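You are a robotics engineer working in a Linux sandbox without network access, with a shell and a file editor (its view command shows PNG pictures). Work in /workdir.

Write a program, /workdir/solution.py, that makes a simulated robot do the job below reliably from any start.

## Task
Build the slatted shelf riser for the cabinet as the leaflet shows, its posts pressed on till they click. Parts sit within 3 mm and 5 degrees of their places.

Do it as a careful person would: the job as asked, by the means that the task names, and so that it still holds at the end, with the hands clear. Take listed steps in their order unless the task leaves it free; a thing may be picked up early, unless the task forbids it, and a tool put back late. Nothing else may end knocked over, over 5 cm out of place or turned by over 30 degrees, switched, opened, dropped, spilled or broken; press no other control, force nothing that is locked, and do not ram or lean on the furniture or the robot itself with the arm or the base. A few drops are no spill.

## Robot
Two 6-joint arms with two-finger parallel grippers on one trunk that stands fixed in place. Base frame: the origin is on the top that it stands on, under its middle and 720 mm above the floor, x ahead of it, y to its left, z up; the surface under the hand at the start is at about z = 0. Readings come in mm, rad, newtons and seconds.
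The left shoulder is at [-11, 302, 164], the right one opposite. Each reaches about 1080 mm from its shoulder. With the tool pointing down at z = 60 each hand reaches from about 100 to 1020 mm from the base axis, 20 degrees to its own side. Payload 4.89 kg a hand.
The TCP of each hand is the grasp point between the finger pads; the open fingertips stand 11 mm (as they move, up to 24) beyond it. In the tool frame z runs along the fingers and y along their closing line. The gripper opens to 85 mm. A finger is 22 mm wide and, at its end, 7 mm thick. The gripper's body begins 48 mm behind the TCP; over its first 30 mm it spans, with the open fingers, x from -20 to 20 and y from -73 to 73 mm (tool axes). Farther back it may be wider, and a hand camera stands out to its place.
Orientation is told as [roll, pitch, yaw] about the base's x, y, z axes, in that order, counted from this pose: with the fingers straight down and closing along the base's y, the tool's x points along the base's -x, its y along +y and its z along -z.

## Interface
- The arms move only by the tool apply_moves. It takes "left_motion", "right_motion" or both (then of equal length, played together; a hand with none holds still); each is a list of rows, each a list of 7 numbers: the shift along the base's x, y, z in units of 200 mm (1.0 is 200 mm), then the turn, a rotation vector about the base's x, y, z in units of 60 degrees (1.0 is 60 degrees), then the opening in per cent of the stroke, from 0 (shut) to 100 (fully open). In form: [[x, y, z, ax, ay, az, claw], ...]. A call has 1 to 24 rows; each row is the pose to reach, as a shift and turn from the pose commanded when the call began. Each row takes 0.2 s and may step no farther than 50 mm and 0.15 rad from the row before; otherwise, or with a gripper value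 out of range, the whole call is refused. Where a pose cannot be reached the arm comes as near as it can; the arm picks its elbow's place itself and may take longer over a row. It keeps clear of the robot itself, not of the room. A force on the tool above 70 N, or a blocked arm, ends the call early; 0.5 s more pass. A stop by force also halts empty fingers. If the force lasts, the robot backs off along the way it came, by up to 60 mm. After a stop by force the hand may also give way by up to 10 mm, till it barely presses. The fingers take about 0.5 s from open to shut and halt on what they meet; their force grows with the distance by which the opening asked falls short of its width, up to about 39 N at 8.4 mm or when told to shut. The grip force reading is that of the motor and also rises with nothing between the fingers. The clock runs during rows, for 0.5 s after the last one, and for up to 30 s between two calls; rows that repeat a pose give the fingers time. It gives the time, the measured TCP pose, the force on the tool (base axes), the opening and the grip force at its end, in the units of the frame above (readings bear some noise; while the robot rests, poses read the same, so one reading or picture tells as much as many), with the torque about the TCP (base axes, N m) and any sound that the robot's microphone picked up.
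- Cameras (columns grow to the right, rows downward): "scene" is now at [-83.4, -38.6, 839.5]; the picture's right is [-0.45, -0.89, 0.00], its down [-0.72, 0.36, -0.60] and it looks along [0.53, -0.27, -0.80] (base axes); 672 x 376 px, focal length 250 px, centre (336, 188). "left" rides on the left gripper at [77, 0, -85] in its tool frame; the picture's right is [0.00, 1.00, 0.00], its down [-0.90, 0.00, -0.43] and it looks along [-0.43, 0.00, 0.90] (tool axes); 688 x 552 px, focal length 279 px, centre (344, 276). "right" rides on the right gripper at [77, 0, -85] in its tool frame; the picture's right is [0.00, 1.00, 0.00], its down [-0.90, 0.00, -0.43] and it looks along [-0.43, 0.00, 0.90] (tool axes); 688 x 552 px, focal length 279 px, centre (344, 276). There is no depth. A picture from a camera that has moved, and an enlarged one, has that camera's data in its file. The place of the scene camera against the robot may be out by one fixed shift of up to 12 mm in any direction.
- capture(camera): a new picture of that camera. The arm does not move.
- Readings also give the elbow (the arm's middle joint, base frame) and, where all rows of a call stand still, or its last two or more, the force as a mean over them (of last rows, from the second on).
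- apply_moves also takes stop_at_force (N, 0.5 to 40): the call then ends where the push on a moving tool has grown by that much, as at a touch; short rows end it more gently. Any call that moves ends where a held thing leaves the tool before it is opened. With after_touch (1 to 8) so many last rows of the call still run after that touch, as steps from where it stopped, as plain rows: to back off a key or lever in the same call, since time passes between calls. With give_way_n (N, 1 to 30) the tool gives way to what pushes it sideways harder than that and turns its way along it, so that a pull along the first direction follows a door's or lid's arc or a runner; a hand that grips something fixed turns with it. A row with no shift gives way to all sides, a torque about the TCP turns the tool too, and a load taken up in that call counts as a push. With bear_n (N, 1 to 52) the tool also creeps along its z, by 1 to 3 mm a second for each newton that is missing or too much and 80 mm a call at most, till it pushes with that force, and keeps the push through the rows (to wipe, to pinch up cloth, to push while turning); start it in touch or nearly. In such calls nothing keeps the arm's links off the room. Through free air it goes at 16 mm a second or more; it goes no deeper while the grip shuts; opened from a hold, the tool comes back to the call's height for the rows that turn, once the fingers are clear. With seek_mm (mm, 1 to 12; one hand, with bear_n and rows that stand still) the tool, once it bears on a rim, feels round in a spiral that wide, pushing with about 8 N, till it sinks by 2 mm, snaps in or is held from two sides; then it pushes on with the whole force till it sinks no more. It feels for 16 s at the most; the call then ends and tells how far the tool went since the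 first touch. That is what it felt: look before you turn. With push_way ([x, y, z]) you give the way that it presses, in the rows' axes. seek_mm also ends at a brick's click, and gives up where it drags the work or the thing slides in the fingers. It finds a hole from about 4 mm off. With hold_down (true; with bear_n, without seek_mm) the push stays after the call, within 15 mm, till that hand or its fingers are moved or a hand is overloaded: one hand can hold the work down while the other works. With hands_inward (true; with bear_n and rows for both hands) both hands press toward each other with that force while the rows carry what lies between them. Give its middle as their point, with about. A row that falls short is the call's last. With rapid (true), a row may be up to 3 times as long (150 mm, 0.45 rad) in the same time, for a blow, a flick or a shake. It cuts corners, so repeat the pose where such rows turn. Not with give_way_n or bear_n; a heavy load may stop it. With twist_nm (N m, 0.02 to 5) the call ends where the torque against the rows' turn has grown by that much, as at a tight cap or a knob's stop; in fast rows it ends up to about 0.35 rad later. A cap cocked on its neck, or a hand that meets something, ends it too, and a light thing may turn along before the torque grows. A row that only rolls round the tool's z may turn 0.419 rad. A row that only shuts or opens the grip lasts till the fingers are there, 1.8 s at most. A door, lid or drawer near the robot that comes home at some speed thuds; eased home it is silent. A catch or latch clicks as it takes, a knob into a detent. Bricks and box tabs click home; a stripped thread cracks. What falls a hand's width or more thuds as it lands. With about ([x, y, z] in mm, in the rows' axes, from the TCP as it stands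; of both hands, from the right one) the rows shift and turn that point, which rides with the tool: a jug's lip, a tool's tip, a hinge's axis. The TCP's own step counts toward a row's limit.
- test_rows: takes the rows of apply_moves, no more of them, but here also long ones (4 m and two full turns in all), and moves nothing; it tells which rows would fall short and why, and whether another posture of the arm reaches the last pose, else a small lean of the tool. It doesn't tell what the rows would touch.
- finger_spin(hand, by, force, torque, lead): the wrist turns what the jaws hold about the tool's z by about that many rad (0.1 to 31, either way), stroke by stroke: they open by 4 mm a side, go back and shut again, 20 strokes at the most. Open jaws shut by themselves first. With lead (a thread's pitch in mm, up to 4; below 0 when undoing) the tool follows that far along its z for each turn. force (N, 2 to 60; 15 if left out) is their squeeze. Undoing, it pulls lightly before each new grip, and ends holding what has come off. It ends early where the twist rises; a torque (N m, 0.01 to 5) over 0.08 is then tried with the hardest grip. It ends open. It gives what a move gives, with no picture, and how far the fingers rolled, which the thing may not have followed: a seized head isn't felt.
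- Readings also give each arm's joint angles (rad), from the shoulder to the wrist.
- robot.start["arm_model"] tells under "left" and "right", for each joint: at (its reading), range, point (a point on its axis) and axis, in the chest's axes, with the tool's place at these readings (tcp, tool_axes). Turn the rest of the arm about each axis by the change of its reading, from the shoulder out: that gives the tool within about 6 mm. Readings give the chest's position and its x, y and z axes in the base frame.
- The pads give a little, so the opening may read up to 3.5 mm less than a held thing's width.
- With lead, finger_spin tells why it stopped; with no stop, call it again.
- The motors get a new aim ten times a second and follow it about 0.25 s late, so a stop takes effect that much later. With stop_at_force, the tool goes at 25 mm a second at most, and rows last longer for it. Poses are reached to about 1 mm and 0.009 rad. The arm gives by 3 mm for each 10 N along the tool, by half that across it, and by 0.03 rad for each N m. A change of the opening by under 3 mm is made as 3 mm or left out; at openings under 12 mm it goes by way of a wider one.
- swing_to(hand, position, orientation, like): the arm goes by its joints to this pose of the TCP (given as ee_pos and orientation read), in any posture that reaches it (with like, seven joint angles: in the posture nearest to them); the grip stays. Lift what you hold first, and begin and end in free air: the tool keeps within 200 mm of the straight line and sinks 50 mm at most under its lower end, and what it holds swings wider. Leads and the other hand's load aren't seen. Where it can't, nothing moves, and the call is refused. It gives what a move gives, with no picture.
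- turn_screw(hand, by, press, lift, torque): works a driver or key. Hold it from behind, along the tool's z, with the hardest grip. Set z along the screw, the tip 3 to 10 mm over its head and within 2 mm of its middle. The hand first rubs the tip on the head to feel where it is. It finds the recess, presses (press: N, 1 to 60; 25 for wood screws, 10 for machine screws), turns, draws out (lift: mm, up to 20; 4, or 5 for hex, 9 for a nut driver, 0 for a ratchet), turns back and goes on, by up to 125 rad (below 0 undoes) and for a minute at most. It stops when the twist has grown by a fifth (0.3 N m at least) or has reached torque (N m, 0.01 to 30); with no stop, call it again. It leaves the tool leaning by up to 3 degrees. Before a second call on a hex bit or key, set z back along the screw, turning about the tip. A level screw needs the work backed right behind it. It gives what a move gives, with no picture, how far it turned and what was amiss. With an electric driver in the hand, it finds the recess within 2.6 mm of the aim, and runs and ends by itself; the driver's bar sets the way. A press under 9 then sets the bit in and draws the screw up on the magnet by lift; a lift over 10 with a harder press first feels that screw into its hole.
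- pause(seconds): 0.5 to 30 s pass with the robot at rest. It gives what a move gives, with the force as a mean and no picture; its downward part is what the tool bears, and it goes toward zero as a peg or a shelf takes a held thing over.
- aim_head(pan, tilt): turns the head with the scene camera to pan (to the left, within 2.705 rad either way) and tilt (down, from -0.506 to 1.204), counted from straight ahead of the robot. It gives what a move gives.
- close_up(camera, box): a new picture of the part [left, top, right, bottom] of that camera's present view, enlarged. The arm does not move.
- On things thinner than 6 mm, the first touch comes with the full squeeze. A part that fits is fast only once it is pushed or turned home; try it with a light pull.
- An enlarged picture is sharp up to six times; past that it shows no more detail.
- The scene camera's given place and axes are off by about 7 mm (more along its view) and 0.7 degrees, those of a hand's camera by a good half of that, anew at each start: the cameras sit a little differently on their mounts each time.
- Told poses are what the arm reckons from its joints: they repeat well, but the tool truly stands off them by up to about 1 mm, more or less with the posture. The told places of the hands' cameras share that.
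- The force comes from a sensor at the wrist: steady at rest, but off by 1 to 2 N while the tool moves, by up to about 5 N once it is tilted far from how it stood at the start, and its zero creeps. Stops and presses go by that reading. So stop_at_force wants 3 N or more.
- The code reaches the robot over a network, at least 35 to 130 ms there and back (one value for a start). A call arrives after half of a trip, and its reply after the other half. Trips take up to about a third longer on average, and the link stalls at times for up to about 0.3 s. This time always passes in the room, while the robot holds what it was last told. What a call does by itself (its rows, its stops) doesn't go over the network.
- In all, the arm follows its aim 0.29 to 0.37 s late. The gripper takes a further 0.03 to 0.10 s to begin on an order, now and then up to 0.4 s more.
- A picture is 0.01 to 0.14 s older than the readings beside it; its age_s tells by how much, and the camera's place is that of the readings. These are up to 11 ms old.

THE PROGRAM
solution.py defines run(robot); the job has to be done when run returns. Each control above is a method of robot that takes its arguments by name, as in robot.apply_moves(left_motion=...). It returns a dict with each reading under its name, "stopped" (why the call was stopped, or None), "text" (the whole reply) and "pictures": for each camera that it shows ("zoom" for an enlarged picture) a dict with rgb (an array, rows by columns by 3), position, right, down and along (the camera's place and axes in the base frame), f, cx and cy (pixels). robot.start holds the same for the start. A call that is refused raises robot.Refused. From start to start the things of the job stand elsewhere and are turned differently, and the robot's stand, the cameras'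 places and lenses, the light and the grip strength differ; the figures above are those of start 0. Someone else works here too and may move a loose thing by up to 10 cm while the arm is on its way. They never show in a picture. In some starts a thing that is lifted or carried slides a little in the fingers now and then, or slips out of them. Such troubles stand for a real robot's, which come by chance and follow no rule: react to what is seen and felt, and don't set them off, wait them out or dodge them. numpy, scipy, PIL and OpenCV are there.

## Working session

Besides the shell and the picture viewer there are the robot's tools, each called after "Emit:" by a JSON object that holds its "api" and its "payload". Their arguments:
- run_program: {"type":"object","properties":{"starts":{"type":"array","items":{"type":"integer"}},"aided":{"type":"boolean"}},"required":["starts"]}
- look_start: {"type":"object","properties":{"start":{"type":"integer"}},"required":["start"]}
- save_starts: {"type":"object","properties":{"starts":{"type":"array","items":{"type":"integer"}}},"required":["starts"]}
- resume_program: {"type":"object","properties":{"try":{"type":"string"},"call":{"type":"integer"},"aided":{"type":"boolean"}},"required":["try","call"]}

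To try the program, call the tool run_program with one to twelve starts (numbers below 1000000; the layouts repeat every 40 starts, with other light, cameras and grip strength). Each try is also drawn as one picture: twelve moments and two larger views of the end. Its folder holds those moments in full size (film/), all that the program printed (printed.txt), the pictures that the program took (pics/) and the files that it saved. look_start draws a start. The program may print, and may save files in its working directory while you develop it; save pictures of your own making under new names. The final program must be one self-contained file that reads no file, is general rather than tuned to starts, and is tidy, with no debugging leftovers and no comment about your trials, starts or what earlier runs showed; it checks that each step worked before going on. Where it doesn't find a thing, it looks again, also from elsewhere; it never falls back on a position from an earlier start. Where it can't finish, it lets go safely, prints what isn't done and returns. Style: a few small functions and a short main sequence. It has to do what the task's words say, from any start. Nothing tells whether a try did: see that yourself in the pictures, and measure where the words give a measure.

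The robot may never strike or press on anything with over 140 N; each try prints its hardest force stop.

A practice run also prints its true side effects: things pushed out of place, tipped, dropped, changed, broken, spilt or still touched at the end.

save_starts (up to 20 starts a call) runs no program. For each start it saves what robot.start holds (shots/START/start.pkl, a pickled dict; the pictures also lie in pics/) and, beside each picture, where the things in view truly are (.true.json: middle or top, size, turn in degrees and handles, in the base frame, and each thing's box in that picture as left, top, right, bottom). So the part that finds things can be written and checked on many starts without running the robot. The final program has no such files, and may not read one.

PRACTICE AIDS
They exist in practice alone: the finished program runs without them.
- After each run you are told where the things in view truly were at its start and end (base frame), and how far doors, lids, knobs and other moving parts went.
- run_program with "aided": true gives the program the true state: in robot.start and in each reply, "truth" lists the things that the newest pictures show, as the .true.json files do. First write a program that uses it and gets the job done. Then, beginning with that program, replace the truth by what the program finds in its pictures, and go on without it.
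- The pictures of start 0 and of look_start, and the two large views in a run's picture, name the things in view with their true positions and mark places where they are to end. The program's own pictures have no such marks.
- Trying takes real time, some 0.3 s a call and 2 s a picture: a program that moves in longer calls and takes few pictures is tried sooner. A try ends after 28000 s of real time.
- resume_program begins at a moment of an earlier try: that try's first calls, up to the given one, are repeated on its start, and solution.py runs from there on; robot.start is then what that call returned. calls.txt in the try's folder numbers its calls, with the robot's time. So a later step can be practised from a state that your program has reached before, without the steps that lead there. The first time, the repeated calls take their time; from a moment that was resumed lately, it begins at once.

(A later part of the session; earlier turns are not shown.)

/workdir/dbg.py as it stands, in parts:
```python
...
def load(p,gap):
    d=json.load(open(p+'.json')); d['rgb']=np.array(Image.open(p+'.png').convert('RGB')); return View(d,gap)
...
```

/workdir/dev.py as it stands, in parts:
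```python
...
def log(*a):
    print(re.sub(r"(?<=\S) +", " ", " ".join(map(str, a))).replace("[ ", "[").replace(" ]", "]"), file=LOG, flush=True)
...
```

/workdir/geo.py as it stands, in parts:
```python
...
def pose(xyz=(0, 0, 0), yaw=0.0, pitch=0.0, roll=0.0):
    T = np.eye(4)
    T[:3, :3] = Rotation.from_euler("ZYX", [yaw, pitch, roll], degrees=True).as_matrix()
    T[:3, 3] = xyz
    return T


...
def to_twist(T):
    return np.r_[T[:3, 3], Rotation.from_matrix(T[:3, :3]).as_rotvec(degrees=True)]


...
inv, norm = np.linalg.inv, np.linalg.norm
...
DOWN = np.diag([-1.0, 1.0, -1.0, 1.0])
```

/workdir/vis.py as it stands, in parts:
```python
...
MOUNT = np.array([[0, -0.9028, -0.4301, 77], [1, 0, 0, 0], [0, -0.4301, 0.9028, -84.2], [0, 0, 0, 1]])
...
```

View /tmp/o.png

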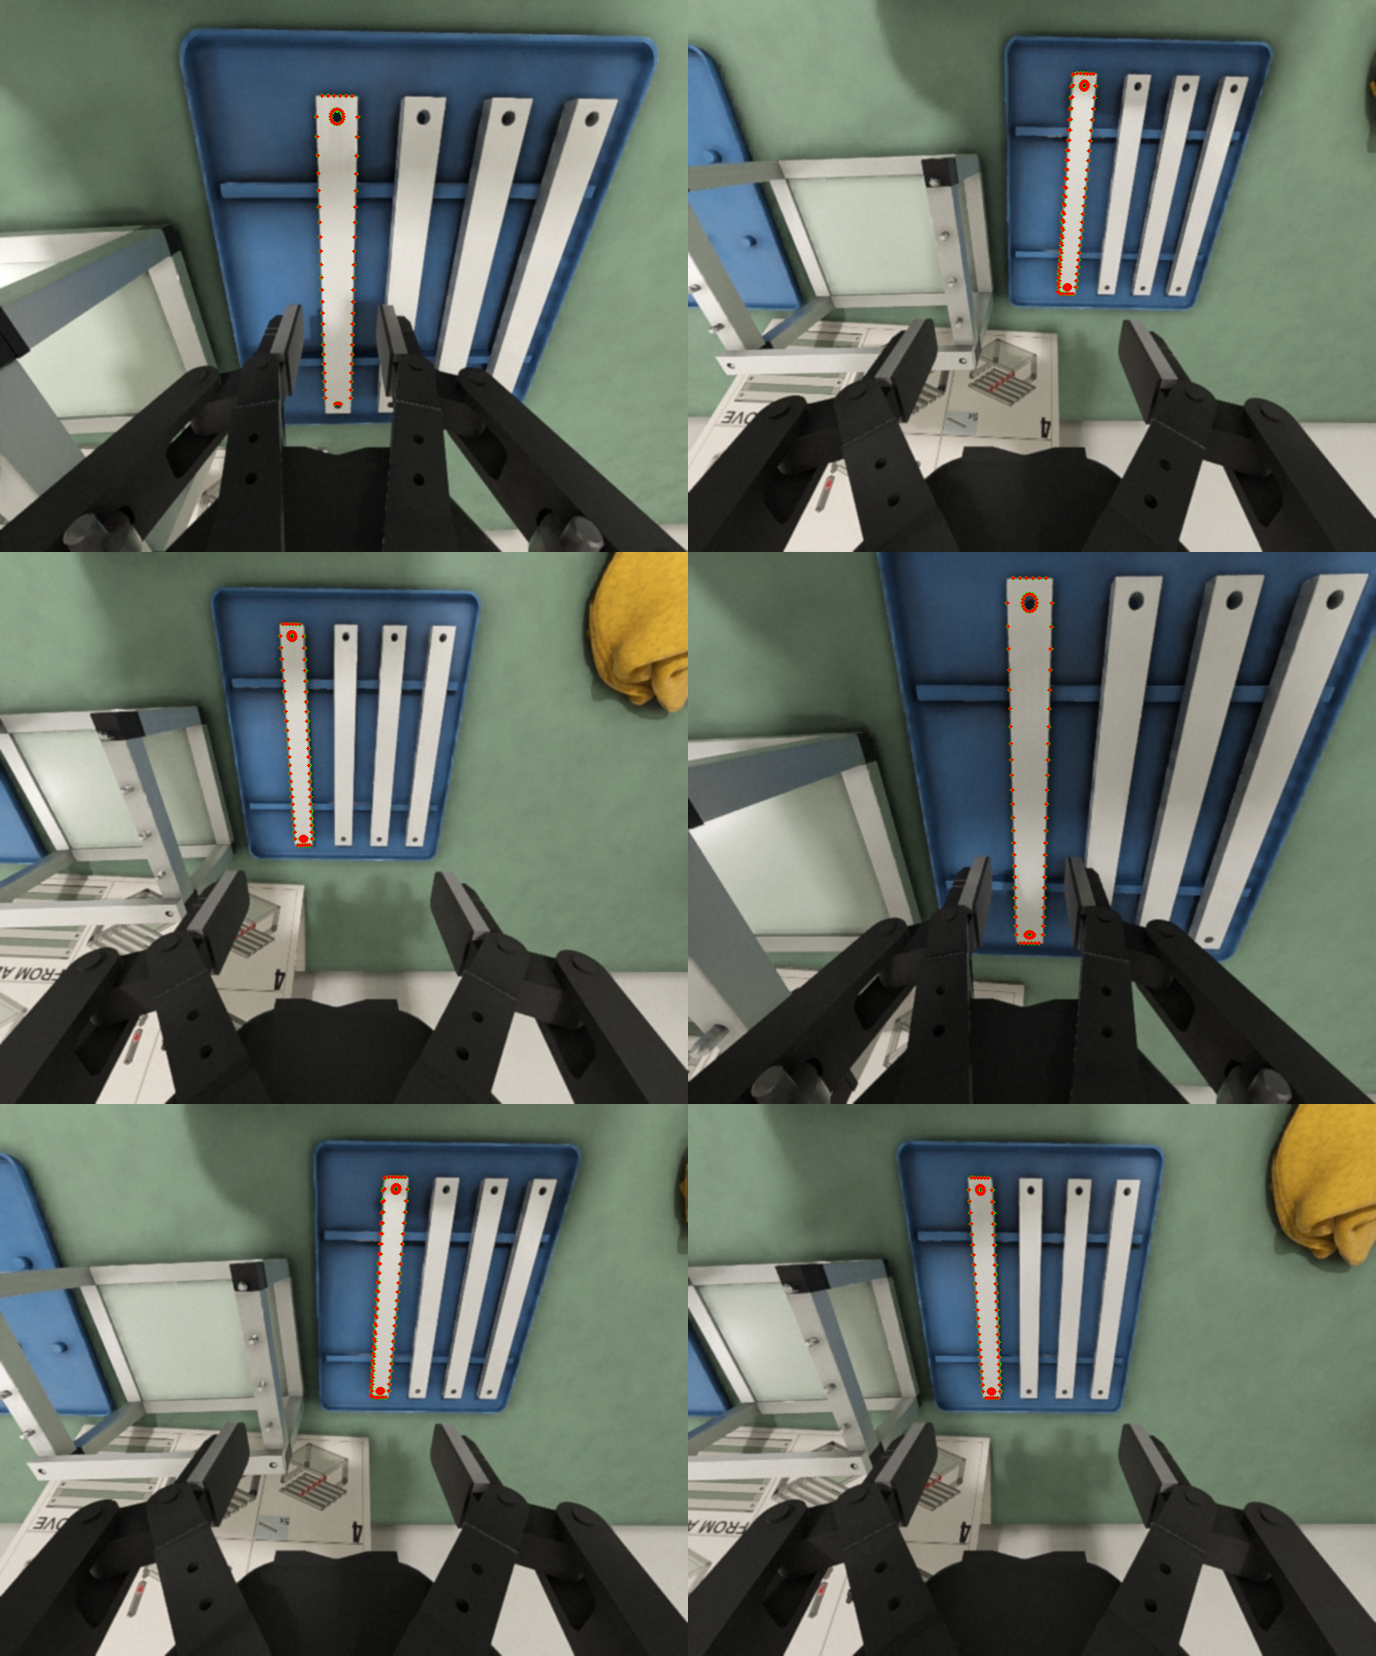

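```bash
cd /workdir && cat > t_grips.py <<'EOF'
import glob,re,collections
st=collections.defaultdict(lambda: collections.Counter())
ex=collections.defaultdict(list)
for f in sorted(glob.glob('runs/0[12]*/log.txt')):
    run=int(f[5:8])
    if run<16 or run in (19,20,21): continue
    L=[l for l in open(f) if not l.startswith('  ')]
    for i,l in enumerate(L):
        m=re.match(r'plan (\w+) (\S+) \d+ grip \[(.*?)\] (\d+)?',l)
        if not m: continue
        g=[float(x) for x in m.group(3).split()]
        out='ok'
        for l2 in L[i+1:]:
            if l2.startswith(('plan','=====','check')): break
            if l2.startswith('FAILED'): out=l2[7:45].strip(); break
        key=(m.group(1), abs(g[0]) if m.group(1)!='post' else 0, g[2], abs(g[4]), abs(g[5]), m.group(4))
        st[key][out]+=1
        if out!='ok': ex[key].append(f[5:-8])
for k in sorted(st,key=str): print(k,dict(st[k]),sorted(set(ex[k])))
EOF
python3 t_grips.py
```

```text
('post', 0, 40.0, 0.0, 0.0, '34') {'ok': 138, 'the post slipped out': 1} ['024_start113']
('post', 0, 43.0, 15.0, 0.0, '34') {'ok': 2} []
('rail', 15.0, 0.0, 0.0, 90.0, '34') {'the hand cannot get where it is needed': 1, 'ok': 2} ['016_start56']
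('rail', 20.0, 0.0, 0.0, 90.0, '34') {'ok': 3} []
('rail', 20.0, 16.0, 0.0, 0.0, '26') {'ok': 1} []
('rail', 20.0, 16.0, 0.0, 0.0, '34') {'ok': 57} []
('rail', 25.0, 0.0, 0.0, 90.0, '34') {'ok': 2} []
('rail', 26.0, 0.0, 0.0, 90.0, '34') {'ok': 1} []
('rail', 4.0, 0.0, 0.0, 90.0, '34') {'ok': 1} []
('rail', 46.0, 0.0, 0.0, 90.0, '34') {'the hand cannot get where it is needed': 3} ['016_start56']
('rail', 50.0, 0.0, 0.0, 90.0, '34') {'the hand cannot get where it is needed': 3, 'the hand did not get where it was sent': 1} ['016_start56']
('slat', 15.0, 14.0, 0.0, 0.0, '29') {"something is in the fingers' way to th": 1, 'ok': 2} ['023_start64']
('slat', 15.0, 14.0, 0.0, 0.0, '37') {'ok': 18, 'the hand did not get where it was sent': 1} ['016_start41']
('slat', 15.0, 14.0, 0.0, 14.0, '29') {'the slat slipped out': 1} ['024_start113']
('slat', 15.0, 14.0, 0.0, 14.0, '37') {'ok': 1} []
('slat', 15.0, 14.0, 0.0, 7.0, '29') {'ok': 3} []
('slat', 15.0, 20.0, 0.0, 0.0, '37') {'ok': 121, 'the hand did not get where it was sent': 2, 'the fingers did not shut on the slat': 4, 'the slat slipped out': 3} ['018_start50', '018_start52', '024_start104', '024_start117', '024_start136', '024_start93']
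('slat', 30.0, 15.0, 45.0, 0.0, '29') {'the hand did not get where it was sent': 2} ['023_start70']
('slat', 45.0, 14.0, 0.0, 0.0, '29') {"something is in the fingers' way to th": 3} ['023_start70', '023_start73']
('slat', 45.0, 14.0, 0.0, 0.0, '37') {'ok': 5} []
('slat', 45.0, 14.0, 0.0, 14.0, '29') {'ok': 1} []
('slat', 45.0, 20.0, 0.0, 0.0, '37') {'ok': 4, 'the fingers did not shut on the slat': 4} ['024_start104']
('slat', 60.0, 15.0, 45.0, 0.0, '37') {'ok': 1} []
```

```bash
cd /workdir && ls runs/024_start104/pics | sed -n '1,400p' | grep -E "^2(4|5)[0-9]" | grep png | tr '\n' ' '; grep -nE "^ *2(4[3-9]|5[0-2])\b" runs/024_start104/calls.txt | cut -c1-260; grep -h -A12 '"slat' shots/24/pics/*right*.true.json 2>/dev/null | head -40; sed -n '/===== slat \[463/,/===== slat \[423/p' runs/024_start104/log.txt | cut -c1-200 | head -20
```

```text
240_zoom.png 246_right.png 254_right.png 257_right.png 243:243 376.4 s apply_moves
244:244 376.5 s test_rows
245:245 378.6 s apply_moves
246:246 378.8 s capture
247:247 378.9 s test_rows
248:248 381.7 s apply_moves
249:249 381.8 s capture
250:250 382.0 s test_rows
251:251 384.7 s apply_moves
252:252 384.8 s capture
{"time_s": 0.0, "things": [{"name": "riser frame", "centre": [339.0, -507.0, 19.0], "size": [240.0, 190.0, 37.0], "yaw": -88.0, "tilt": 0, "foot_top_z": [0.0, 37.0], "box": [213, 87, 465, 275]}, {"name": "side rail", "centre": [243.0, -814.0, 27.0], "size": [19.0, 190.0, 43.0], "yaw": 80.0, "tilt": 3, "foot_top_z": [0.0, 53.0], "box": [0, 0, 63, 195]}, {"name": "side rail", "centre": [301.0, -920.0, 25.0], "size": [19.0, 190.0, 43.0], "yaw": 110.0, "tilt": 2, "foot_top_z": [0.0, 50.0], "box": [0, 200, 34, 245]}, {"name": "slat", "centre": [333.0, -137.0, 19.0], "size": [240.0, 22.0, 10.0], "yaw": -1.0, "tilt": 0, "foot_top_z":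 [14.0, 24.0], "box": [614, 122, 688, 281]}, {"name": "slat", "centre": [332.0, -184.0, 19.0], "size": [240.0, 22.0, 10.0], "yaw": -1.0, "tilt": 0, "foot_top_z": [14.0, 24.0], "box": [578, 47, 688, 281]}, {"name": "slat", "centre": [332.0, -231.0, 19.0], "size": [240.0, 22.0, 10.0], "yaw": -1.0, "tilt": 0, "foot_top_z": [14.0, 24.0], "box": [543, 47, 655, 281]}, {"name": "slat", "centre": [331.0, -278.0, 19.0], "size": [240.0, 22.0, 10.0], "yaw": -1.0, "tilt": 0, "foot_top_z": [14.0, 24.0], "box": [507, 46, 604, 281]}, {"name": "slat", "centre": [331.0, -325.0, 19.0], "size": [240.0, 22.0, 10.0], "yaw": -1.0, "tilt": 0, "foot_top_z": [14.0, 24.0], "box": [472, 46, 553, 281]}, {"name": "corner post", "centre": [289.0, -692.0, 54.0], "size": [19.0, 19.0, 100.0], "yaw": -91.0, "tilt": 0, "foot_top_z": [4.0, 104.0], "box": [84, 130, 183, 157]}, {"name": "corner post", "centre": [288.0, -752.0, 54.0], "size": [19.0, 19.0, 100.0], "yaw": -91.0, "tilt": 0, "foot_top_z": [4.0, 104.0], "box": [5, 129, 92, 156]}, {"name": "corner post", "centre": [389.0, -694.0, 54.0], "size": [19.0, 19.0, 100.0], "yaw": -91.0, "tilt": 0, "foot_top_z": [4.0, 104.0], "box": [127, 224, 202, 272]}, {"name": "corner post", "centre": [388.0, -754.0, 54.0], "size": [19.0, 19.0, 100.0], "yaw": -91.0, "tilt": 0, "foot_top_z": [4.0, 104.0], "box": [61, 224, 154, 272]}, {"name": "leaflet", "centre": [616.0, -507.0, 133.0], "size": [420.0, 193.0, 265.0], "yaw": -93.0, "tilt": 0, "foot_top_z": [0.0, 265.0], "box": [179, 312, 498, 552]}, {"name": "parts tray", "centre": [332.0, -231.0, 7.0], "size": [260.0, 300.0, 14.0], "yaw": -91.0, "tilt": 0, "foot_top_z": [0.0, 14.0], "box": [448, 8, 688, 297]}, {"name": "parts tray", "centre": [338.0, -783.0, 11.0], "size": [260.0, 300.0, 22.0], "yaw": -91.0, "tilt": 0, "foot_top_z":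 [0.0, 22.0], "box": [0, 20, 236, 304]}, {"name": "yellow t-shirt", "centre": [182.0, 100.0, 22.0], "corners": [[288.0, 131.0, 10.0], [126.0, 216.0, 5.0], [71.0, 82.0, 15.0], [185.0, 5.0, 16.0]], "top_z": 65.0, "own_corners": [[131.0, 77.0, 3.0], [186.0, 106.0, 2.0], [214.0, 38.0, 1.0], [138.0, 215.0, 1.0]], "lies_open": 0.22, "neck": [227.0, 135.0, 2.0]}]}
===== slat [463.96 -503.92 140.13]
plan slat 3 12 grip [-15. 2. 14. 0. 0. -7.] 29 pick [317. -323. 33. -1. 0. -6.] put [463. -489. 154. -88. -0. -0.] [-29. 387. 396. 0. -0. -59.] z 140.0
  r t=288.6/1119 to [317. -317.5 87.6 -0.7 0.1 -5.8] e [-0.1 0.2 0.5 -0.2 0.2 0.] F [-0.8 0.2 0.8] gap 28.8 
take 0.96 [(47, 47), (20, 20)] [0.37 0.31 0.03 -0.09 -0. 0.1]
  r t=291.9/1130 to [317.2 -322.8 32.9 -0.6 0.1 -5.9] e [0.5 0.9 0. -0.1 0.2 -0.1] F [-0.9 -0.2 1.4] gap 28.8 {'stop_at_force': 6} 
  r t=293.5/1138 to [317.7 -321.9 32.9 -0.7 0.2 -6.] e [0. 0. 0.1 -0. 0. -0.] F [-0.7 0.2 1.6] gap 22.3 
  r t=295.0/1145 to [317.7 -321.9 53. -0.7 0.2 -6.] e [-0.8 -0.1 -0.4 -0. 0. -0.] F [-1.1 -0.1 -0.1] gap 22.3 
  r t=300.1/1174 to [463.4 -489.4 179.7 -87.7 -0. -0.] e [-0. -0.3 0.1 -0.4 0.1 -0.] F [-0.5 -0.3 0.6] gap 22.1 
in hand 0.93 [(36, 38), (39, 40)] [-0.24 0.01 0.25 -0.02 -0.39 0.04] 0 2.5
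frame near 0.78 [0.03 -0.05 0.1] [-0.24 -0.38 -0.19] -0.58
  r t=302.4/1189 to [463.1 -489.5 167.8 -87.6 0.4 0.] e [3.3 2.8 0.1 -0.1 0.1 -0.2] F [-0.8 -0.1 0.1] gap 22.1 
  r t=303.6/1194 to [463.1 -489.5 167.8 -87.6 0.4 0.] e [0. 0.2 -0.1 0.3 -0.2 -0.2] F [-0.2 0. 0.1] gap 22.1 
lined up 1 [0.45 0.34]
  r t=305.1/1202 to [463.1 -489.4 151.3 -87.7 0.7 0.2] e [-0.6 0.1 12.6 -0.4 0. 0.] F [-0.7 0. 2.2] gap 22.1 {'stop_at_force': 6} {'stopped': 'touch'}
lowered [0.89 9.49]
  r t=306.6/1210 to [463.1 -489.5 179.8 -87.6 0.4 0.] e [0.2 -0.4 -0.1 0.3 0.1 -0.2] F [-0.4 0.2 0.] gap 22.1 
in hand 0.95 [(37, 38), (39, 40)] [-0.02 -0.01 0.21 -0.02 0.04 -0.01] 0 2.5
frame near 0.77 [0. -0. -0.04] [0. 0.03 -0.04] -0.62
  r t=308.9/1223 to [463.1 -489.5 167.9 -87.6 0.4 -0.] e [2.2 2.1 0.4 0.3 0.1 0.4] F [-1.1 -0.2 0.7] gap 22.1 
  r t=310.1/1228 to [463.1 -489.5 167.9 -87.6 0.4 -0.] e [-0.1 -0.2 0.4 0. -0.3 -0.1] F [-0.5 0.8 -0.1] gap 22.1 
```

```bash
cd /workdir && grep -h "gap 0\.[0-9] {'stop_at_force'" runs/*/log.txt | cut -c1-220 | head -20; echo ---; for r in 024_start93 024_start136 024_start117 018_start50 018_start52 024_start113; do echo == $r; grep -B9 -m2 -E "FAILED (the slat slipped|the hand did not get)" runs/$r/log.txt | cut -c1-230; done
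```

```text
  r t=64.8 to [ 476.2 -559.2  125.8    3.2    0.     0.2] err [-0.   -0.05  0.64  0.01 -0.02  0.04] F [-0.1  0.   0.6] gap 0.0 {'stop_at_force': 5} 
  r t=66.7 to [ 476.2 -559.2  119.8    3.2    0.     0.2] err [-0.1  -0.25 -0.16  0.01 -0.02  0.04] F [0.2 0.5 0.3] gap 0.0 {'stop_at_force': 5} 
  r t=68.2 to [ 476.2 -559.2  115.8    3.2    0.     0.2] err [-0.3   0.65  0.54  0.01 -0.02  0.04] F [0.1 0.3 0.3] gap 0.0 {'stop_at_force': 5} 
  r t=69.7 to [ 476.2 -559.2  112.8    3.2    0.     0.2] err [-0.1  -0.15 -0.56  0.01 -0.02  0.04] F [0.2 0.8 0.6] gap 0.0 {'stop_at_force': 5} 
  r t=71.0 to [ 476.2 -559.2  110.8    3.2    0.     0.2] err [-0.1  -0.15  0.44  0.01 -0.02  0.04] F [0.5 0.7 0.6] gap 0.0 {'stop_at_force': 5} 
  r t=72.5 to [ 476.2 -559.2  108.8    3.2    0.     0.2] err [ 0.3  -0.25  0.14  0.01 -0.02  0.04] F [-0.2  0.3  0.2] gap 0.0 {'stop_at_force': 5} 
  r t=73.8 to [ 476.2 -559.2  107.8    3.2    0.     0.2] err [-0.1   0.75  0.24  0.01 -0.02  0.04] F [0.  0.2 0.2] gap 0.0 {'stop_at_force': 5} 
  r t=108.0 to [ 464.3 -340.4  108.1    3.5    0.5   -0.1] err [ 0.04 -0.03  0.56 -0.06  0.12 -0.29] F [-0.1  0.2  0.2] gap 0.0 {'stop_at_force': 5} 
  r t=52.5/154 to [473.4 -575.3 43. -2. -0. 0.] e [0.5 0.3 -0.5 -0.2 0.2 0.2] F [-0.3 0.2 0.4] gap 0.0 {'stop_at_force': 20} 
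  r t=189.7/908 to [303. -356.9 134.6 -0.2 0. -0.1] e [0.6 -0.1 7.3 0. -0. -0.] F [-0.2 -0.4 1.3] gap 0.0 {'stop_at_force': 6} {'stopped': 'touch'}
  r t=249.9/816 to [316.3 -651.8 40.9 -125. 20.8 -3.6] e [0.2 0.1 -0.2 0.2 0. 0.] F [0. 0. -0.7] gap 0.0 {'stop_at_force': 5} 
  r t=85.8/309 to [483.6 -547.5 134.3 0.1 0.1 0.1] e [0.1 -0.1 7.9 -0. 0. -0.] F [-0.4 0.1 1.6] gap 0.0 {'stop_at_force': 6} {'stopped': 'touch'}
---
== 024_start93
  r t=359.8/1367 to [399.4 -443. 216.7 -89. -1.2 -0.1] e [0. -0.1 -0.5 0. 0. -0.] F [0. -0.1 -1.] gap 29.6 
===== slat [359.6 -460.94 140.11]
plan slat 3 13 grip [-15. 0. 20. 0. 0. 0.] 37 pick [245. -165. 38. 4. -0. 2.] put [359. -446. 160. -89. 0. -0.] [-31. 269. 402. 0. 0. -57.] z 140.0
  r t=366.1/1381 to [245.1 -167.5 93. 4.2 -0. 2.4] e [-0. 0.3 0.6 -0.1 -0.1 0.] F [-0.1 -0.2 -0.2] gap 36.7 
take 0.95 [(51, 52), (39, 40)] [-0.17 0.85 -0. -0.02 -0. 0.03]
  r t=369.3/1390 to [244.8 -164.4 38.1 4.2 -0. 2.4] e [-0.2 -0.9 -0.3 0.3 0.2 -0.] F [0.1 -0.1 -0.3] gap 36.7 {'stop_at_force': 6} 
  r t=370.9/1395 to [244.5 -165.3 37.8 4.2 0.1 2.7] e [0. 0. 0. 0. 0. 0.] F [-0.4 -0.5 2.3] gap 22.2 
  r t=372.4/1401 to [244.5 -165.3 57.8 4.2 0.1 2.7] e [0.1 0.4 0.2 0. 0. 0.] F [-0.1 -0.4 -0.9] gap 22.2 
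  r t=374.3/1407 to [359.3 -445.7 184.7 -88.8 0. -0.] e [-97.9 261.8 60.1 2. -1.7 85.5] F [0.1 -0.4 -0.9] gap 0.0 {'stopped': 'stopped in row 7 (right hand): the held thing left the tool; the commanded pose is now the measured one
FAILED the slat slipped out
== 024_start136
  r t=337.7/1336 to [456. -536.9 213.1 87.6 -0.7 -0.2] e [-0.8 -0. -0.2 0. 0. -0.] F [-0.3 0.2 -0.3] gap 29.4 
===== slat [416.68 -519.09 140.45]
plan slat 3 13 grip [-15. 0. 20. 0. 0. 0.] 37 pick [309. -269. 38. -1. 0. 1.] put [416. -534. 160. 87. 0. 0.] [-39. 349. 402. -0. -0. 126.] z 140.0
  r t=346.1/1359 to [309.5 -269.2 93.5 -1.4 0. 0.7] e [0.3 -0.4 0.2 -0.1 -0.1 0.1] F [1.2 0.5 0.8] gap 36.9 
take 0.98 [(52, 52), (40, 40)] [0.03 0.04 -0.02 -0.03 0.05 0.02]
  r t=349.5/1368 to [309.5 -268.5 38.5 -1.4 0.1 0.7] e [0.4 0.2 0.1 -0.1 -0.2 0.] F [0. -0.2 0.] gap 36.9 {'stop_at_force': 6} 
  r t=351.1/1373 to [309.9 -268.2 38.6 -1.3 -0.1 0.6] e [0. 0. 0. 0. 0. 0.] F [-1.2 0. 2.7] gap 22.0 
  r t=352.6/1378 to [309.9 -268.2 58.6 -1.3 -0.1 0.6] e [-0.4 -0.1 -0.5 0. 0. 0.] F [0. 0.8 -0.7] gap 22.0 
  r t=354.4/1384 to [416. -533.7 185.4 87.5 0. 0.] e [-103.9 262.2 59.3 0.9 0.5 -87.3] F [-0.3 -0.1 0.] gap 0.0 {'stopped': 'stopped in row 6 (right hand): the held thing left the tool; the commanded pose is now the measured one'}
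FAILED the slat slipped out
== 024_start117
  r t=341.2/1281 to [430.9 -447.4 215.4 -89.2 0.2 0.1] e [-0.2 0.1 -0.1 -0.1 -0. -0.] F [-0.2 -0.1 -0.5] gap 30.0 
===== slat [391.3 -463.02 140.75]
plan slat 3 13 grip [15. 0. 20. 180. 0. 0.] 37 pick [324. -179. 39. -2. 0. 0.] put [391. -448. 161. -89. -0. -0.] [-29. 304. 403. 0. -0. -61.] z 141.0
  r t=346.7/1296 to [324.1 -179.5 93.5 -1.7 0.1 0.3] e [0.2 -0.2 0.1 -0.1 0.1 0.2] F [-0.3 -0.1 0.1] gap 36.8 
take 0.95 [(52, 52), (39, 40)] [-0.13 0.08 -0. 0.02 -0.01 -0.03]
  r t=350.0/1306 to [324.2 -179.2 38.5 -1.7 0.1 0.3] e [-0.1 -0.3 -0.2 -0.1 0.1 0.2] F [-0.2 -0.2 0.] gap 36.8 {'stop_at_force': 6} 
  r t=351.5/1311 to [324.1 -179.5 38.3 -1.5 0.2 0.2] e [-0.1 0. 0.2 -0. 0. -0.5] F [-0.6 -0.1 0.6] gap 22.0 
  r t=353.0/1316 to [324. -179.5 58.5 -2. 0.2 0.2] e [0.1 0.1 -0.3 -0.1 0.1 -0.1] F [-0.4 -0.1 -0.9] gap 22.0 
  r t=354.7/1322 to [391.1 -447.9 185.6 -89.3 -0. -0.] e [-66.8 268.3 47.7 0.2 -0.4 87.2] F [-0.5 -0.4 -0.4] gap 0.0 {'stopped': 'stopped in row 5 (right hand): the held thing left the tool; the commanded pose is now the measured 
FAILED the slat slipped out
== 018_start50
  r t=337.4/1623 to [429.8 -452.4 215.8 -89.3 0.1 -0.1] e [-0.3 0.2 -0.5 -0. -0. -0.] F [0.3 -0.1 -0.6] gap 30.8 
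===== slat [389.95 -466.72 140.04]
plan slat 3 12 grip [-15. 0. 20. 0. 0. 0.] 37 pick [310. -154. 39. -2. 0. 2.] put [390. -452. 160. -89. 0. 0.] [-29. 303. 402. -0. 0. -60.]
  r t=342.6/1638 to [310.3 -156. 93.7 -1.6 0.2 2.] e [0.4 0.4 0.2 0.1 0. -0.1] F [-0.1 0. -0.2] gap 36.8 
take 0.98 [(52, 52), (40, 40)] [0.51 0.49 -0.11 -0.03 0.13 -0.03]
  r t=345.9/1649 to [310.7 -153.6 38.7 -1.6 0.3 2.] e [-0.1 -0.5 -0.1 0.2 -0.1 -0.1] F [0.2 0.1 0.2] gap 36.8 {'stop_at_force': 6} 
  r t=347.4/1655 to [310.6 -154.1 38.6 -1.7 0.2 2.1] e [-0.1 -0.1 0.1 0. -0. 0.] F [0.2 -0.1 0.4] gap 22.1 
  r t=348.9/1661 to [310.5 -154.2 58.7 -1.7 0.2 2.1] e [-0.3 -0.2 -0.4 0. -0. 0.] F [0. -0.4 -1.] gap 22.1 
  r t=350.5/1669 to [389.8 -451.5 184.9 -89.4 0. 0.] e [-79.3 296.4 58.3 1.7 -1.8 87.7] F [0. 0.1 -0.1] gap 0.0 {'stopped': 'stopped in row 6 (right hand): the held thing left the tool; the commanded pose is now the measured one'}
FAILED the hand did not get where it was sent
== 018_start52
  r t=326.8/1570 to [419.5 -492.4 161.1 -89.5 0. 0.1] e [0.1 0.2 0. 0.1 0. -0.1] F [0.2 0.2 0.4] gap 30.0 
  r t=328.4/1576 to [419.5 -492.3 216.1 -89.6 0.1 0.1] e [0.1 0.2 -0.1 -0. 0. -0.] F [0.1 0.4 -0.2] gap 30.0 
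===== slat [378.45 -507.01 140.4]
plan slat 3 12 grip [15. 0. 20. 180. 0. 0.] 37 pick [321. -221. 38. -3. 0. 1.] put [378. -492. 160. -90. 0. -0.] [-37. 298. 402. 0. -0. -53.]
  r t=333.8/1592 to [321.3 -222. 93.1 -2.5 0. 1.5] e [-0.1 -0.7 0.1 -0. 0.1 -0.] F [-0.2 0.1 0.9] gap 36.9 
take 0.96 [(51, 52), (40, 40)] [0.13 0.27 0.13 0.01 0.1 0.03]
  r t=337.1/1605 to [321.1 -220.9 38.3 -2.5 -0.1 1.5] e [-0.5 0.2 -0.5 0.3 -0.1 -0.] F [-0.2 -0.2 0.2] gap 36.9 {'stop_at_force': 6} 
  r t=338.9/1612 to [320.6 -220.7 37.7 -2.5 -0.1 1.8] e [0. 0. 0. -0. 0. -0.] F [-0.2 -0.1 1.5] gap 22.0 
  r t=340.6/1620 to [320.6 -220.7 57.7 -2.5 -0.1 1.8] e [0.1 -0.1 0.4 -0. 0. -0.] F [-0.2 0.2 -0.1] gap 0.0 {'stopped': 'stopped in row 4 (right hand): the held thing left the tool; the commanded pose is now the measured one'}
FAILED the hand did not get where it was sent
== 024_start113
check 0.78 [(141, 164), (205, 263)] [1.1 -0.8] [-0.2 -0.4 -0.9 -1.1 0.1 -0.2]
===== slat [472.27 -438.44 140.57]
plan slat 3 12 grip [-15. 3. 14. 0. 0. -14.] 29 pick [313. -259. 32. 1. -0. -12.] put [472. -423. 155. -88. 0. -0.] [-19. 389. 397. 0. 0. -68.] z 141.0
  r t=324.5/1232 to [312.9 -246.9 85.7 0.9 -0.2 -12.2] e [0.1 -0.7 0.1 0.2 -0.1 0.1] F [-0.6 -0.2 2.] gap 28.5 
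take 0.73 [(50, 68), (42, 42)] [-0.4 0.01 0.14 -0.21 -0.11 0.09]
  r t=328.0/1244 to [312.8 -258.5 32.1 1. -0.3 -12.4] e [0.5 0.9 -0.3 -0.1 0.2 -0.1] F [-1.1 -0.4 1.4] gap 28.5 {'stop_at_force': 6} 
  r t=329.6/1251 to [313.2 -257.6 31.8 0.9 -0.1 -12.5] e [-0.1 0. 0. -0. -0. 0.] F [-1.1 -0.2 1.6] gap 23.2 
  r t=331.3/1257 to [313.1 -257.6 51.8 0.9 -0.1 -12.5] e [-0.4 -0.2 0.1 -0. -0. 0.] F [-0.3 -0.7 0.9] gap 23.2 
  r t=332.9/1264 to [471.6 -423.8 179.8 -87.5 0. -0.1] e [-158.9 166. 13.6 -10.1 9.2 88.1] F [0. -0.5 0.7] gap 0.0 {'stopped': 'stopped in row 4 (right hand): the held thing left the tool; the commanded pose is now the measured on
FAILED the slat slipped out
```

```bash
cd /workdir && cat dbg.py; grep -B8 -A3 "did not shut on the frame" runs/024_start119/log.txt | cut -c1-220
```

```text
from vis import *
import vis
def draw(view,things,others=(),hand=False,k=1,wire=False,reach=1.5):
    im=np.ascontiguousarray(np.clip(view.rgb,0,255).astype(np.uint8)); im=cv2.resize(im,None,fx=k,fy=k,interpolation=cv2.INTER_CUBIC)
    P=lambda p:tuple(int(round(x*16)) for x in (np.clip(p,-3000,3000)+0.5)*k-0.5)
    for t in list(things)+([view.hand] if hand else []):
        if wire or t is view.hand:
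            for c in t.shape.corners:
                px,d=view.project(apply(t.T,c))
                for a,b in itertools.combinations(range(8),2):
                    if a^b in (1,2,4) and min(d[a],d[b])>5: cv2.line(im,P(px[a]),P(px[b]),(255,255,0) if t is view.hand else (255,0,0),1,cv2.LINE_AA,4)
            continue
        ch,li=expected_edges(view,t,[o for o in list(things)+list(others) if o is not t])
        if not len(ch): continue
        px,_=view.project(apply(t.T,t.shape.points[ch]))
        pts,n,tg=match_edges(view,t,ch,li,reach)
        for p in tg: cv2.circle(im,P(p),24,(0,255,0),-1,cv2.LINE_AA,4)
        for p in px: cv2.circle(im,P(p),20,(255,0,0),-1,cv2.LINE_AA,4)
    return im
def sheet(ims,path,cols=3,sc=1):
    h=max(i.shape[0] for i in ims); w=max(i.shape[1] for i in ims)
    W=np.zeros((h*((len(ims)+cols-1)//cols),w*cols,3),np.uint8)
    for i,m in enumerate(ims): W[(i//cols)*h:(i//cols)*h+m.shape[0],(i%cols)*w:(i%cols)*w+m.shape[1]]=m
    if sc!=1: W=cv2.resize(W,None,fx=sc,fy=sc,interpolation=cv2.INTER_AREA)
    cv2.imwrite(path,W[...,::-1])
np.set_printoptions(precision=2,suppress=True,linewidth=150)
import json,pickle,glob
from PIL import Image
def load(p,gap):
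    d=json.load(open(p+'.json')); d['rgb']=np.array(Image.open(p+'.png').convert('RGB')); return View(d,gap)
def brief(T):
    return np.r_[T[:3, 3], Rotation.from_matrix(T[:3, :3]).as_euler("ZYX", degrees=True)]
frame 0.74 [284.4 -407.08 0.17 83.5 -0.01 0.]
mount [2.61 3.64 7.54 -0.69 0.2 -0.3]
fixed [array([465., -335., 0.]), array([260., -688., 3.]), array([276., -122., 177.])] [[40. 225. 141.]]
loose post[206,-603,53,1,0,0](0.61,0.7) post[305,-598,53,92,0,0](0.83,0.7) post[208,-662,53,2,0,0](0.62,0.6) post[308,-657,53,2,0,0](0.82,0.6) slat[278,-73,18,178,0,-2](0.92,0.0) slat[276,-120,18,178,0,-2](0.96,0.0) slat
slide: radius 127.0 202.0 margin 21.0 -> 203.0 229.0 7.0 5.0 [76. 16. 0.]
  r t=62.0/230 to [356.8 -526.6 98.2 -6.5 0. 0.] e [-0.4 1.1 1. -0.3 -0.1 -0.] F [-0.4 -0.1 -0.5] gap 31.9 
  r t=65.4/240 to [356.8 -526.6 43.2 -6.5 0. 0.] e [0.2 -0.4 -0.2 0.2 -0.3 0.] F [-0.4 0.3 -0.4] gap 31.9 {'stop_at_force': 6} 
  r t=66.9/244 to [357. -527. 42.9 -6.5 -0.2 0.2] e [0. 0. -0.1 0. 0. 0.] F [-0.1 0.2 -0.1] gap 0.0 
FAILED the fingers did not shut on the frame
  r t=68.5/248 to [357. -527. 42.8 -6.5 -0.2 0.2] e [0. 0. 0. 0. 0. 0.] F [-0.2 0. 0.] gap 9.9 
  r t=71.7/256 to [356.8 -527.2 245. -6.5 -0.2 0.2] e [-0.4 -0. -0.2 0.1 0.2 -0.1] F [-0.1 -0.1 -1.] gap 9.9 
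  r t=75.6/265 to [340. -850. 320. 0. 8. 0.] e [0.4 -0.6 -0.4 -0.2 0.1 -0.1] F [0.3 -0.3 -0.1] gap 85.1 
```

```bash
cd /workdir && grep -nE " (32[6-9]|33[0-4])\.[0-9] s" runs/024_start104/calls.txt; cp solution.py /tmp/sol_dev024.py; mkdir -p old/v24 && cp geo.py vis.py find.py parts.py arm.py plan.py job.py old/v24/
cat > solution.py <<'EOF'
def run(robot):
    r = robot.start
    print(r["right_ee_pos"], r["right_finger_gap"])
    robot.capture(camera="right")
    for gap in (30, 25, 20, 14, 0):
        r = robot.apply_moves(right_motion=[[0, 0, 0, 0, 0, 0, gap / 0.85]] * 3)
        print(gap, r["right_ee_pos"], r["right_finger_gap"], r["right_finger_force"], r["right_contact_force"], r["stopped"])
        robot.close_up(camera="right", box=[230, 220, 460, 404])
    print(r["text"])
EOF
```

```text
212:212 326.5 s apply_moves
213:213 326.6 s capture
214:214 329.8 s apply_moves
215:215 331.4 s apply_moves
216:216 333.4 s apply_moves
```

Emit:
{"api": "resume_program", "payload": {"try": "024_start104", "call": 214}}

```text
start 104: the program ran to its end; ended at 338 s after 11 calls; force stops 0; side effects: riser slat is still touched; picture: runs/025_start104/film.png
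truly, at the start (base frame, mm): riser frame middle [339.0, -507.0, 19.0], turned -88.0 degrees; side rail middle [243.0, -814.0, 27.0], turned 80.0 degrees; side rail middle [301.0, -920.0, 25.0], turned 110.0 degrees; slat middle [333.0, -137.0, 19.0], turned -1.0 degrees; slat middle [332.0, -184.0, 19.0], turned -1.0 degrees; slat middle [332.0, -231.0, 19.0], turned -1.0 degrees; slat middle [331.0, -278.0, 19.0], turned -1.0 degrees; slat middle [331.0, -325.0, 19.0], turned -1.0 degrees; corner post middle [289.0, -692.0, 54.0], turned -91.0 degrees; corner post middle [288.0, -752.0, 54.0], turned -91.0 degrees; corner post middle [389.0, -694.0, 54.0], turned -91.0 degrees; corner post middle [388.0, -754.0, 54.0], turned -91.0 degrees; parts tray middle [338.0, -783.0, 11.0], turned -91.0 degrees; parts tray middle [332.0, -231.0, 7.0], turned -91.0 degrees; yellow t-shirt middle [182.0, 100.0, 22.0], its own corners (two of the hem, then the upper outer ends) [[131.0, 77.0, 3.0], [186.0, 106.0, 2.0], [214.0, 38.0, 1.0], [138.0, 215.0, 1.0]], the middle of its top edge [227.0, 135.0, 2.0], 22% lying open
truly, at the end (base frame, mm): riser frame middle [383.0, -507.0, 19.0], turned -88.0 degrees; side rail middle [387.0, -618.0, 124.0], turned 92.0 degrees; slat middle [333.0, -137.0, 19.0], turned -1.0 degrees; slat middle [333.0, -184.0, 19.0], turned -1.0 degrees; slat middle [332.0, -231.0, 19.0], turned -1.0 degrees; slat middle [331.0, -269.0, 19.0], turned -1.0 degrees; slat middle [462.0, -505.0, 141.0], turned -88.0 degrees; corner post middle [473.0, -614.0, 67.0], turned -88.0 degrees; corner post middle [464.0, -394.0, 67.0], turned -88.0 degrees; corner post middle [293.0, -400.0, 67.0], turned -87.0 degrees; parts tray middle [332.0, -231.0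, 7.0], turned -91.0 degrees; leaflet middle [616.0, -507.0, 133.0], turned -93.0 degrees; yellow t-shirt middle [182.0, 100.0, 22.0], its own corners (two of the hem, then the upper outer ends) [[131.0, 77.0, 3.0], [186.0, 106.0, 2.0], [214.0, 38.0, 1.0], [138.0, 215.0, 1.0]], the middle of its top edge [227.0, 135.0, 2.0], 22% lying open
[313.3, -279.1, 46.0] 36.8
30 [313.4, -279.0, 46.0] 29.9 0.0 [-1.2, -0.2, 1.4] None
25 [313.4, -279.0, 46.0] 24.8 0.0 [-1.3, -0.2, 1.4] None
20 [313.4, -278.9, 47.5] 20.0 0.0 [-1.6, 0.5, 4.8] None
14 [313.6, -278.8, 48.3] 14.0 0.1 [-1.6, 0.0, 4.7] None
0 [313.2, -278.6, 47.8] 0.0 32.1 [-1.2, -0.6, 4.4] None
time_s: 338.3
left_ee_pos: [419.6, 299.6, 350.1]
left_orientation: [0.0, 0.0, 0.0]
left_contact_force: [-0.1, 0.8, 0.5]
left_mean force: [-0.11, 0.6, 0.61]
left_wrist_torque: [-0.11, -0.01, -0.01]
left_finger_gap: 85.1
left_finger_force: 0.1
left_joint angles: [-0.038, -0.326, 0.0, 1.833, 1.506, 1.571, -0.038]
left_elbow: [-76.1, 408.0, 566.9]
right_ee_pos: [313.2, -278.6, 47.8]
right_orientation: [0.024, 0.001, -0.01]
right_contact_force: [-1.2, -0.6, 4.4]
right_mean force: [-0.99, -0.73, 5.07]
right_wrist_torque: [0.02, -0.12, 0.01]
right_finger_gap: 0.0
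right_finger_force: 32.1
right_joint angles: [0.005, -0.279, 0.0, 2.656, 2.375, 1.546, 0.016]
right_elbow: [-57.1, -413.8, 572.0]
right joints allow a turn about the tool's z of: [2.967, -2.967]
chest position: [-0.0, 0.3, 163.7]
chest axes: [[1.0, 0.0, 0.0], [0.0, 1.0, 0.0], [0.0, 0.0, 1.0]]
head pan, tilt: [-0.681, 1.011]
```

```bash
cd /workdir && cat > t_mount.py <<'EOF'
import pickle,glob,re
from dbg import *
rows=[]
for f in sorted(glob.glob('shots/*/start.pkl'),key=lambda s:int(s.split('/')[1])):
    s=pickle.load(open(f,'rb'))
    p=s['pictures']['right']
    T=pose(s['right_ee_pos'],*np.degrees(s['right_orientation'])[::-1])@DOWN
    C=np.eye(4); C[:3]=np.array([p[k] for k in ("right","down","along","position")]).T
    M=inv(T)@C
    print(f.split('/')[1], M[:3,3].round(1), to_twist(inv(MOUNT)@M)[3:].round(2), round(p['f'],1), p['cx'],p['cy'], p['rgb'].shape)
EOF
python3 t_mount.py; grep -h "^mount" runs/02[34]*/log.txt
```

```text
0 [ 77.3   0.  -84.3] [-0.   -0.01  0.01] 278.9 344.0 276.0 (552, 688, 3)
1 [ 76.5   0.6 -84.1] [-0.03 -0.02  0.08] 278.9 344.0 276.0 (552, 688, 3)
2 [ 76.4   0.8 -84.3] [-0.08  0.07  0.05] 278.9 344.0 276.0 (552, 688, 3)
3 [ 76.8  -0.6 -83.9] [-0.05  0.03 -0.09] 278.9 344.0 276.0 (552, 688, 3)
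4 [ 77.3  -0.9 -83.9] [-0.03  0.02 -0.09] 278.9 344.0 276.0 (552, 688, 3)
5 [ 76.5   1.1 -83.7] [-0.02  0.07 -0.  ] 278.9 344.0 276.0 (552, 688, 3)
6 [ 77.8  -0.1 -84.2] [-0.04 -0.03 -0.01] 278.9 344.0 276.0 (552, 688, 3)
7 [ 76.1   0.3 -84.3] [-0.14 -0.11 -0.04] 278.9 344.0 276.0 (552, 688, 3)
8 [ 77.7   0.5 -84.5] [-0.04  0.    0.08] 278.9 344.0 276.0 (552, 688, 3)
9 [ 77.3  -0.6 -84.2] [ 0.08 -0.06  0.02] 278.9 344.0 276.0 (552, 688, 3)
10 [ 76.8  -0.8 -84. ] [ 0.06 -0.01 -0.14] 278.9 344.0 276.0 (552, 688, 3)
11 [ 76.2  -0.5 -84.4] [ 0.02  0.03 -0.07] 278.9 344.0 276.0 (552, 688, 3)
12 [ 77.2   0.9 -84.2] [0.09 0.05 0.01] 278.9 344.0 276.0 (552, 688, 3)
13 [ 76.3   0.5 -84.2] [-0.01 -0.11  0.03] 278.9 344.0 276.0 (552, 688, 3)
14 [ 77.2  -0.8 -84.2] [-0.08  0.03  0.03] 278.9 344.0 276.0 (552, 688, 3)
15 [ 76.4   0.7 -84.2] [ 0.02 -0.04  0.  ] 278.9 344.0 276.0 (552, 688, 3)
16 [ 77.7  -0.1 -84.2] [-0.07  0.07 -0.08] 278.9 344.0 276.0 (552, 688, 3)
17 [ 76.8   0.7 -84.3] [ 0.03  0.08 -0.01] 278.9 344.0 276.0 (552, 688, 3)
18 [ 76.4  -0.3 -83.9] [-0.05 -0.05  0.09] 278.9 344.0 276.0 (552, 688, 3)
19 [ 76.7   1.2 -84.2] [0.03 0.   0.03] 278.9 344.0 276.0 (552, 688, 3)
20 [ 77.   -0.6 -84.3] [ 0.02  0.04 -0.01] 278.9 344.0 276.0 (552, 688, 3)
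21 [ 76.9  -0.7 -84.5] [-0.06 -0.07  0.12] 278.9 344.0 276.0 (552, 688, 3)
22 [ 76.4  -0.4 -84.2] [-0.05  0.01 -0.02] 278.9 344.0 276.0 (552, 688, 3)
23 [ 76.1  -0.7 -84.4] [ 0.03  0.05 -0.03] 278.9 344.0 276.0 (552, 688, 3)
24 [ 77.3  -1.1 -84.1] [-0.01  0.08  0.01] 278.9 344.0 276.0 (552, 688, 3)
25 [ 76.4   0.4 -84.2] [-0.04 -0.01 -0.01] 278.9 344.0 276.0 (552, 688, 3)
26 [ 77.6   0.4 -84.1] [-0.01 -0.05  0.01] 278.9 344.0 276.0 (552, 688, 3)
27 [ 78.    0.2 -84.1] [-0.05  0.03  0.02] 278.9 344.0 276.0 (552, 688, 3)
28 [ 76.4  -1.1 -84.1] [-0.04 -0.05  0.03] 278.9 344.0 276.0 (552, 688, 3)
29 [ 76.7  -0.7 -84.5] [-0.02 -0.01  0.02] 278.9 344.0 276.0 (552, 688, 3)
30 [ 77.7   0.2 -84.5] [ 0.02  0.07 -0.01] 278.9 344.0 276.0 (552, 688, 3)
31 [ 77.4   0.7 -84.1] [-0.14 -0.02 -0.03] 278.9 344.0 276.0 (552, 688, 3)
32 [ 77.1   0.4 -84.1] [-0.01  0.07  0.  ] 278.9 344.0 276.0 (552, 688, 3)
33 [ 76.2  -0.5 -84.1] [ 0.   -0.03 -0.01] 278.9 344.0 276.0 (552, 688, 3)
34 [ 77.5   0.4 -83.7] [-0.03  0.    0.01] 278.9 344.0 276.0 (552, 688, 3)
35 [ 76.2  -0.4 -84.1] [ 0.05 -0.01 -0.13] 278.9 344.0 276.0 (552, 688, 3)
36 [ 76.7   0.5 -84.3] [-0.05  0.04 -0.05] 278.9 344.0 276.0 (552, 688, 3)
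37 [ 76.8  -0.9 -84.1] [-0.13 -0.09 -0.02] 278.9 344.0 276.0 (552, 688, 3)
38 [ 75.8   0.1 -83.9] [ 0.13 -0.1   0.08] 278.9 344.0 276.0 (552, 688, 3)
39 [ 77.2   0.7 -84.1] [-0.14  0.08 -0.07] 278.9 344.0 276.0 (552, 688, 3)
mount [-0.84 0.03 -4.65 0.06 -0.02 -0.03]
mount [1.36 3.88 0.54 -0.14 0.22 -0.15]
mount [0.05 -3.39 0.74 0.07 0.43 -0.31]
mount [3.19 2.51 1.47 -0.03 0.23 0.17]
mount [1.8 1.81 -18.86 0.21 -0. -0.27]
mount [1.2 0.54 -7.07 -0.12 0.58 -0.11]
mount [-0.73 2.62 4.79 0.23 0.05 -0.18]
mount [-2.42 -0.84 4.91 -0.34 -0.72 -0.46]
mount [-2.51 3.52 -0.63 -0.04 -0.23 0.25]
mount [5.86 -0.79 -7.66 -0.21 -0.08 0.52]
mount [2.61 3.64 7.54 -0.69 0.2 -0.3]
mount [0.26 -0.95 -10.17 0.05 0.33 0.1]
mount [0.05 3.28 3.2 0.23 -0.24 0.09]
mount [-0.29 -0.9 -0.99 0.18 -0.01 -0.01]
mount [-1.52 2.55 9.14 -0.45 -0.35 0.39]
mount [-2.69 -0.45 7.16 -0.12 0.32 0.06]
```

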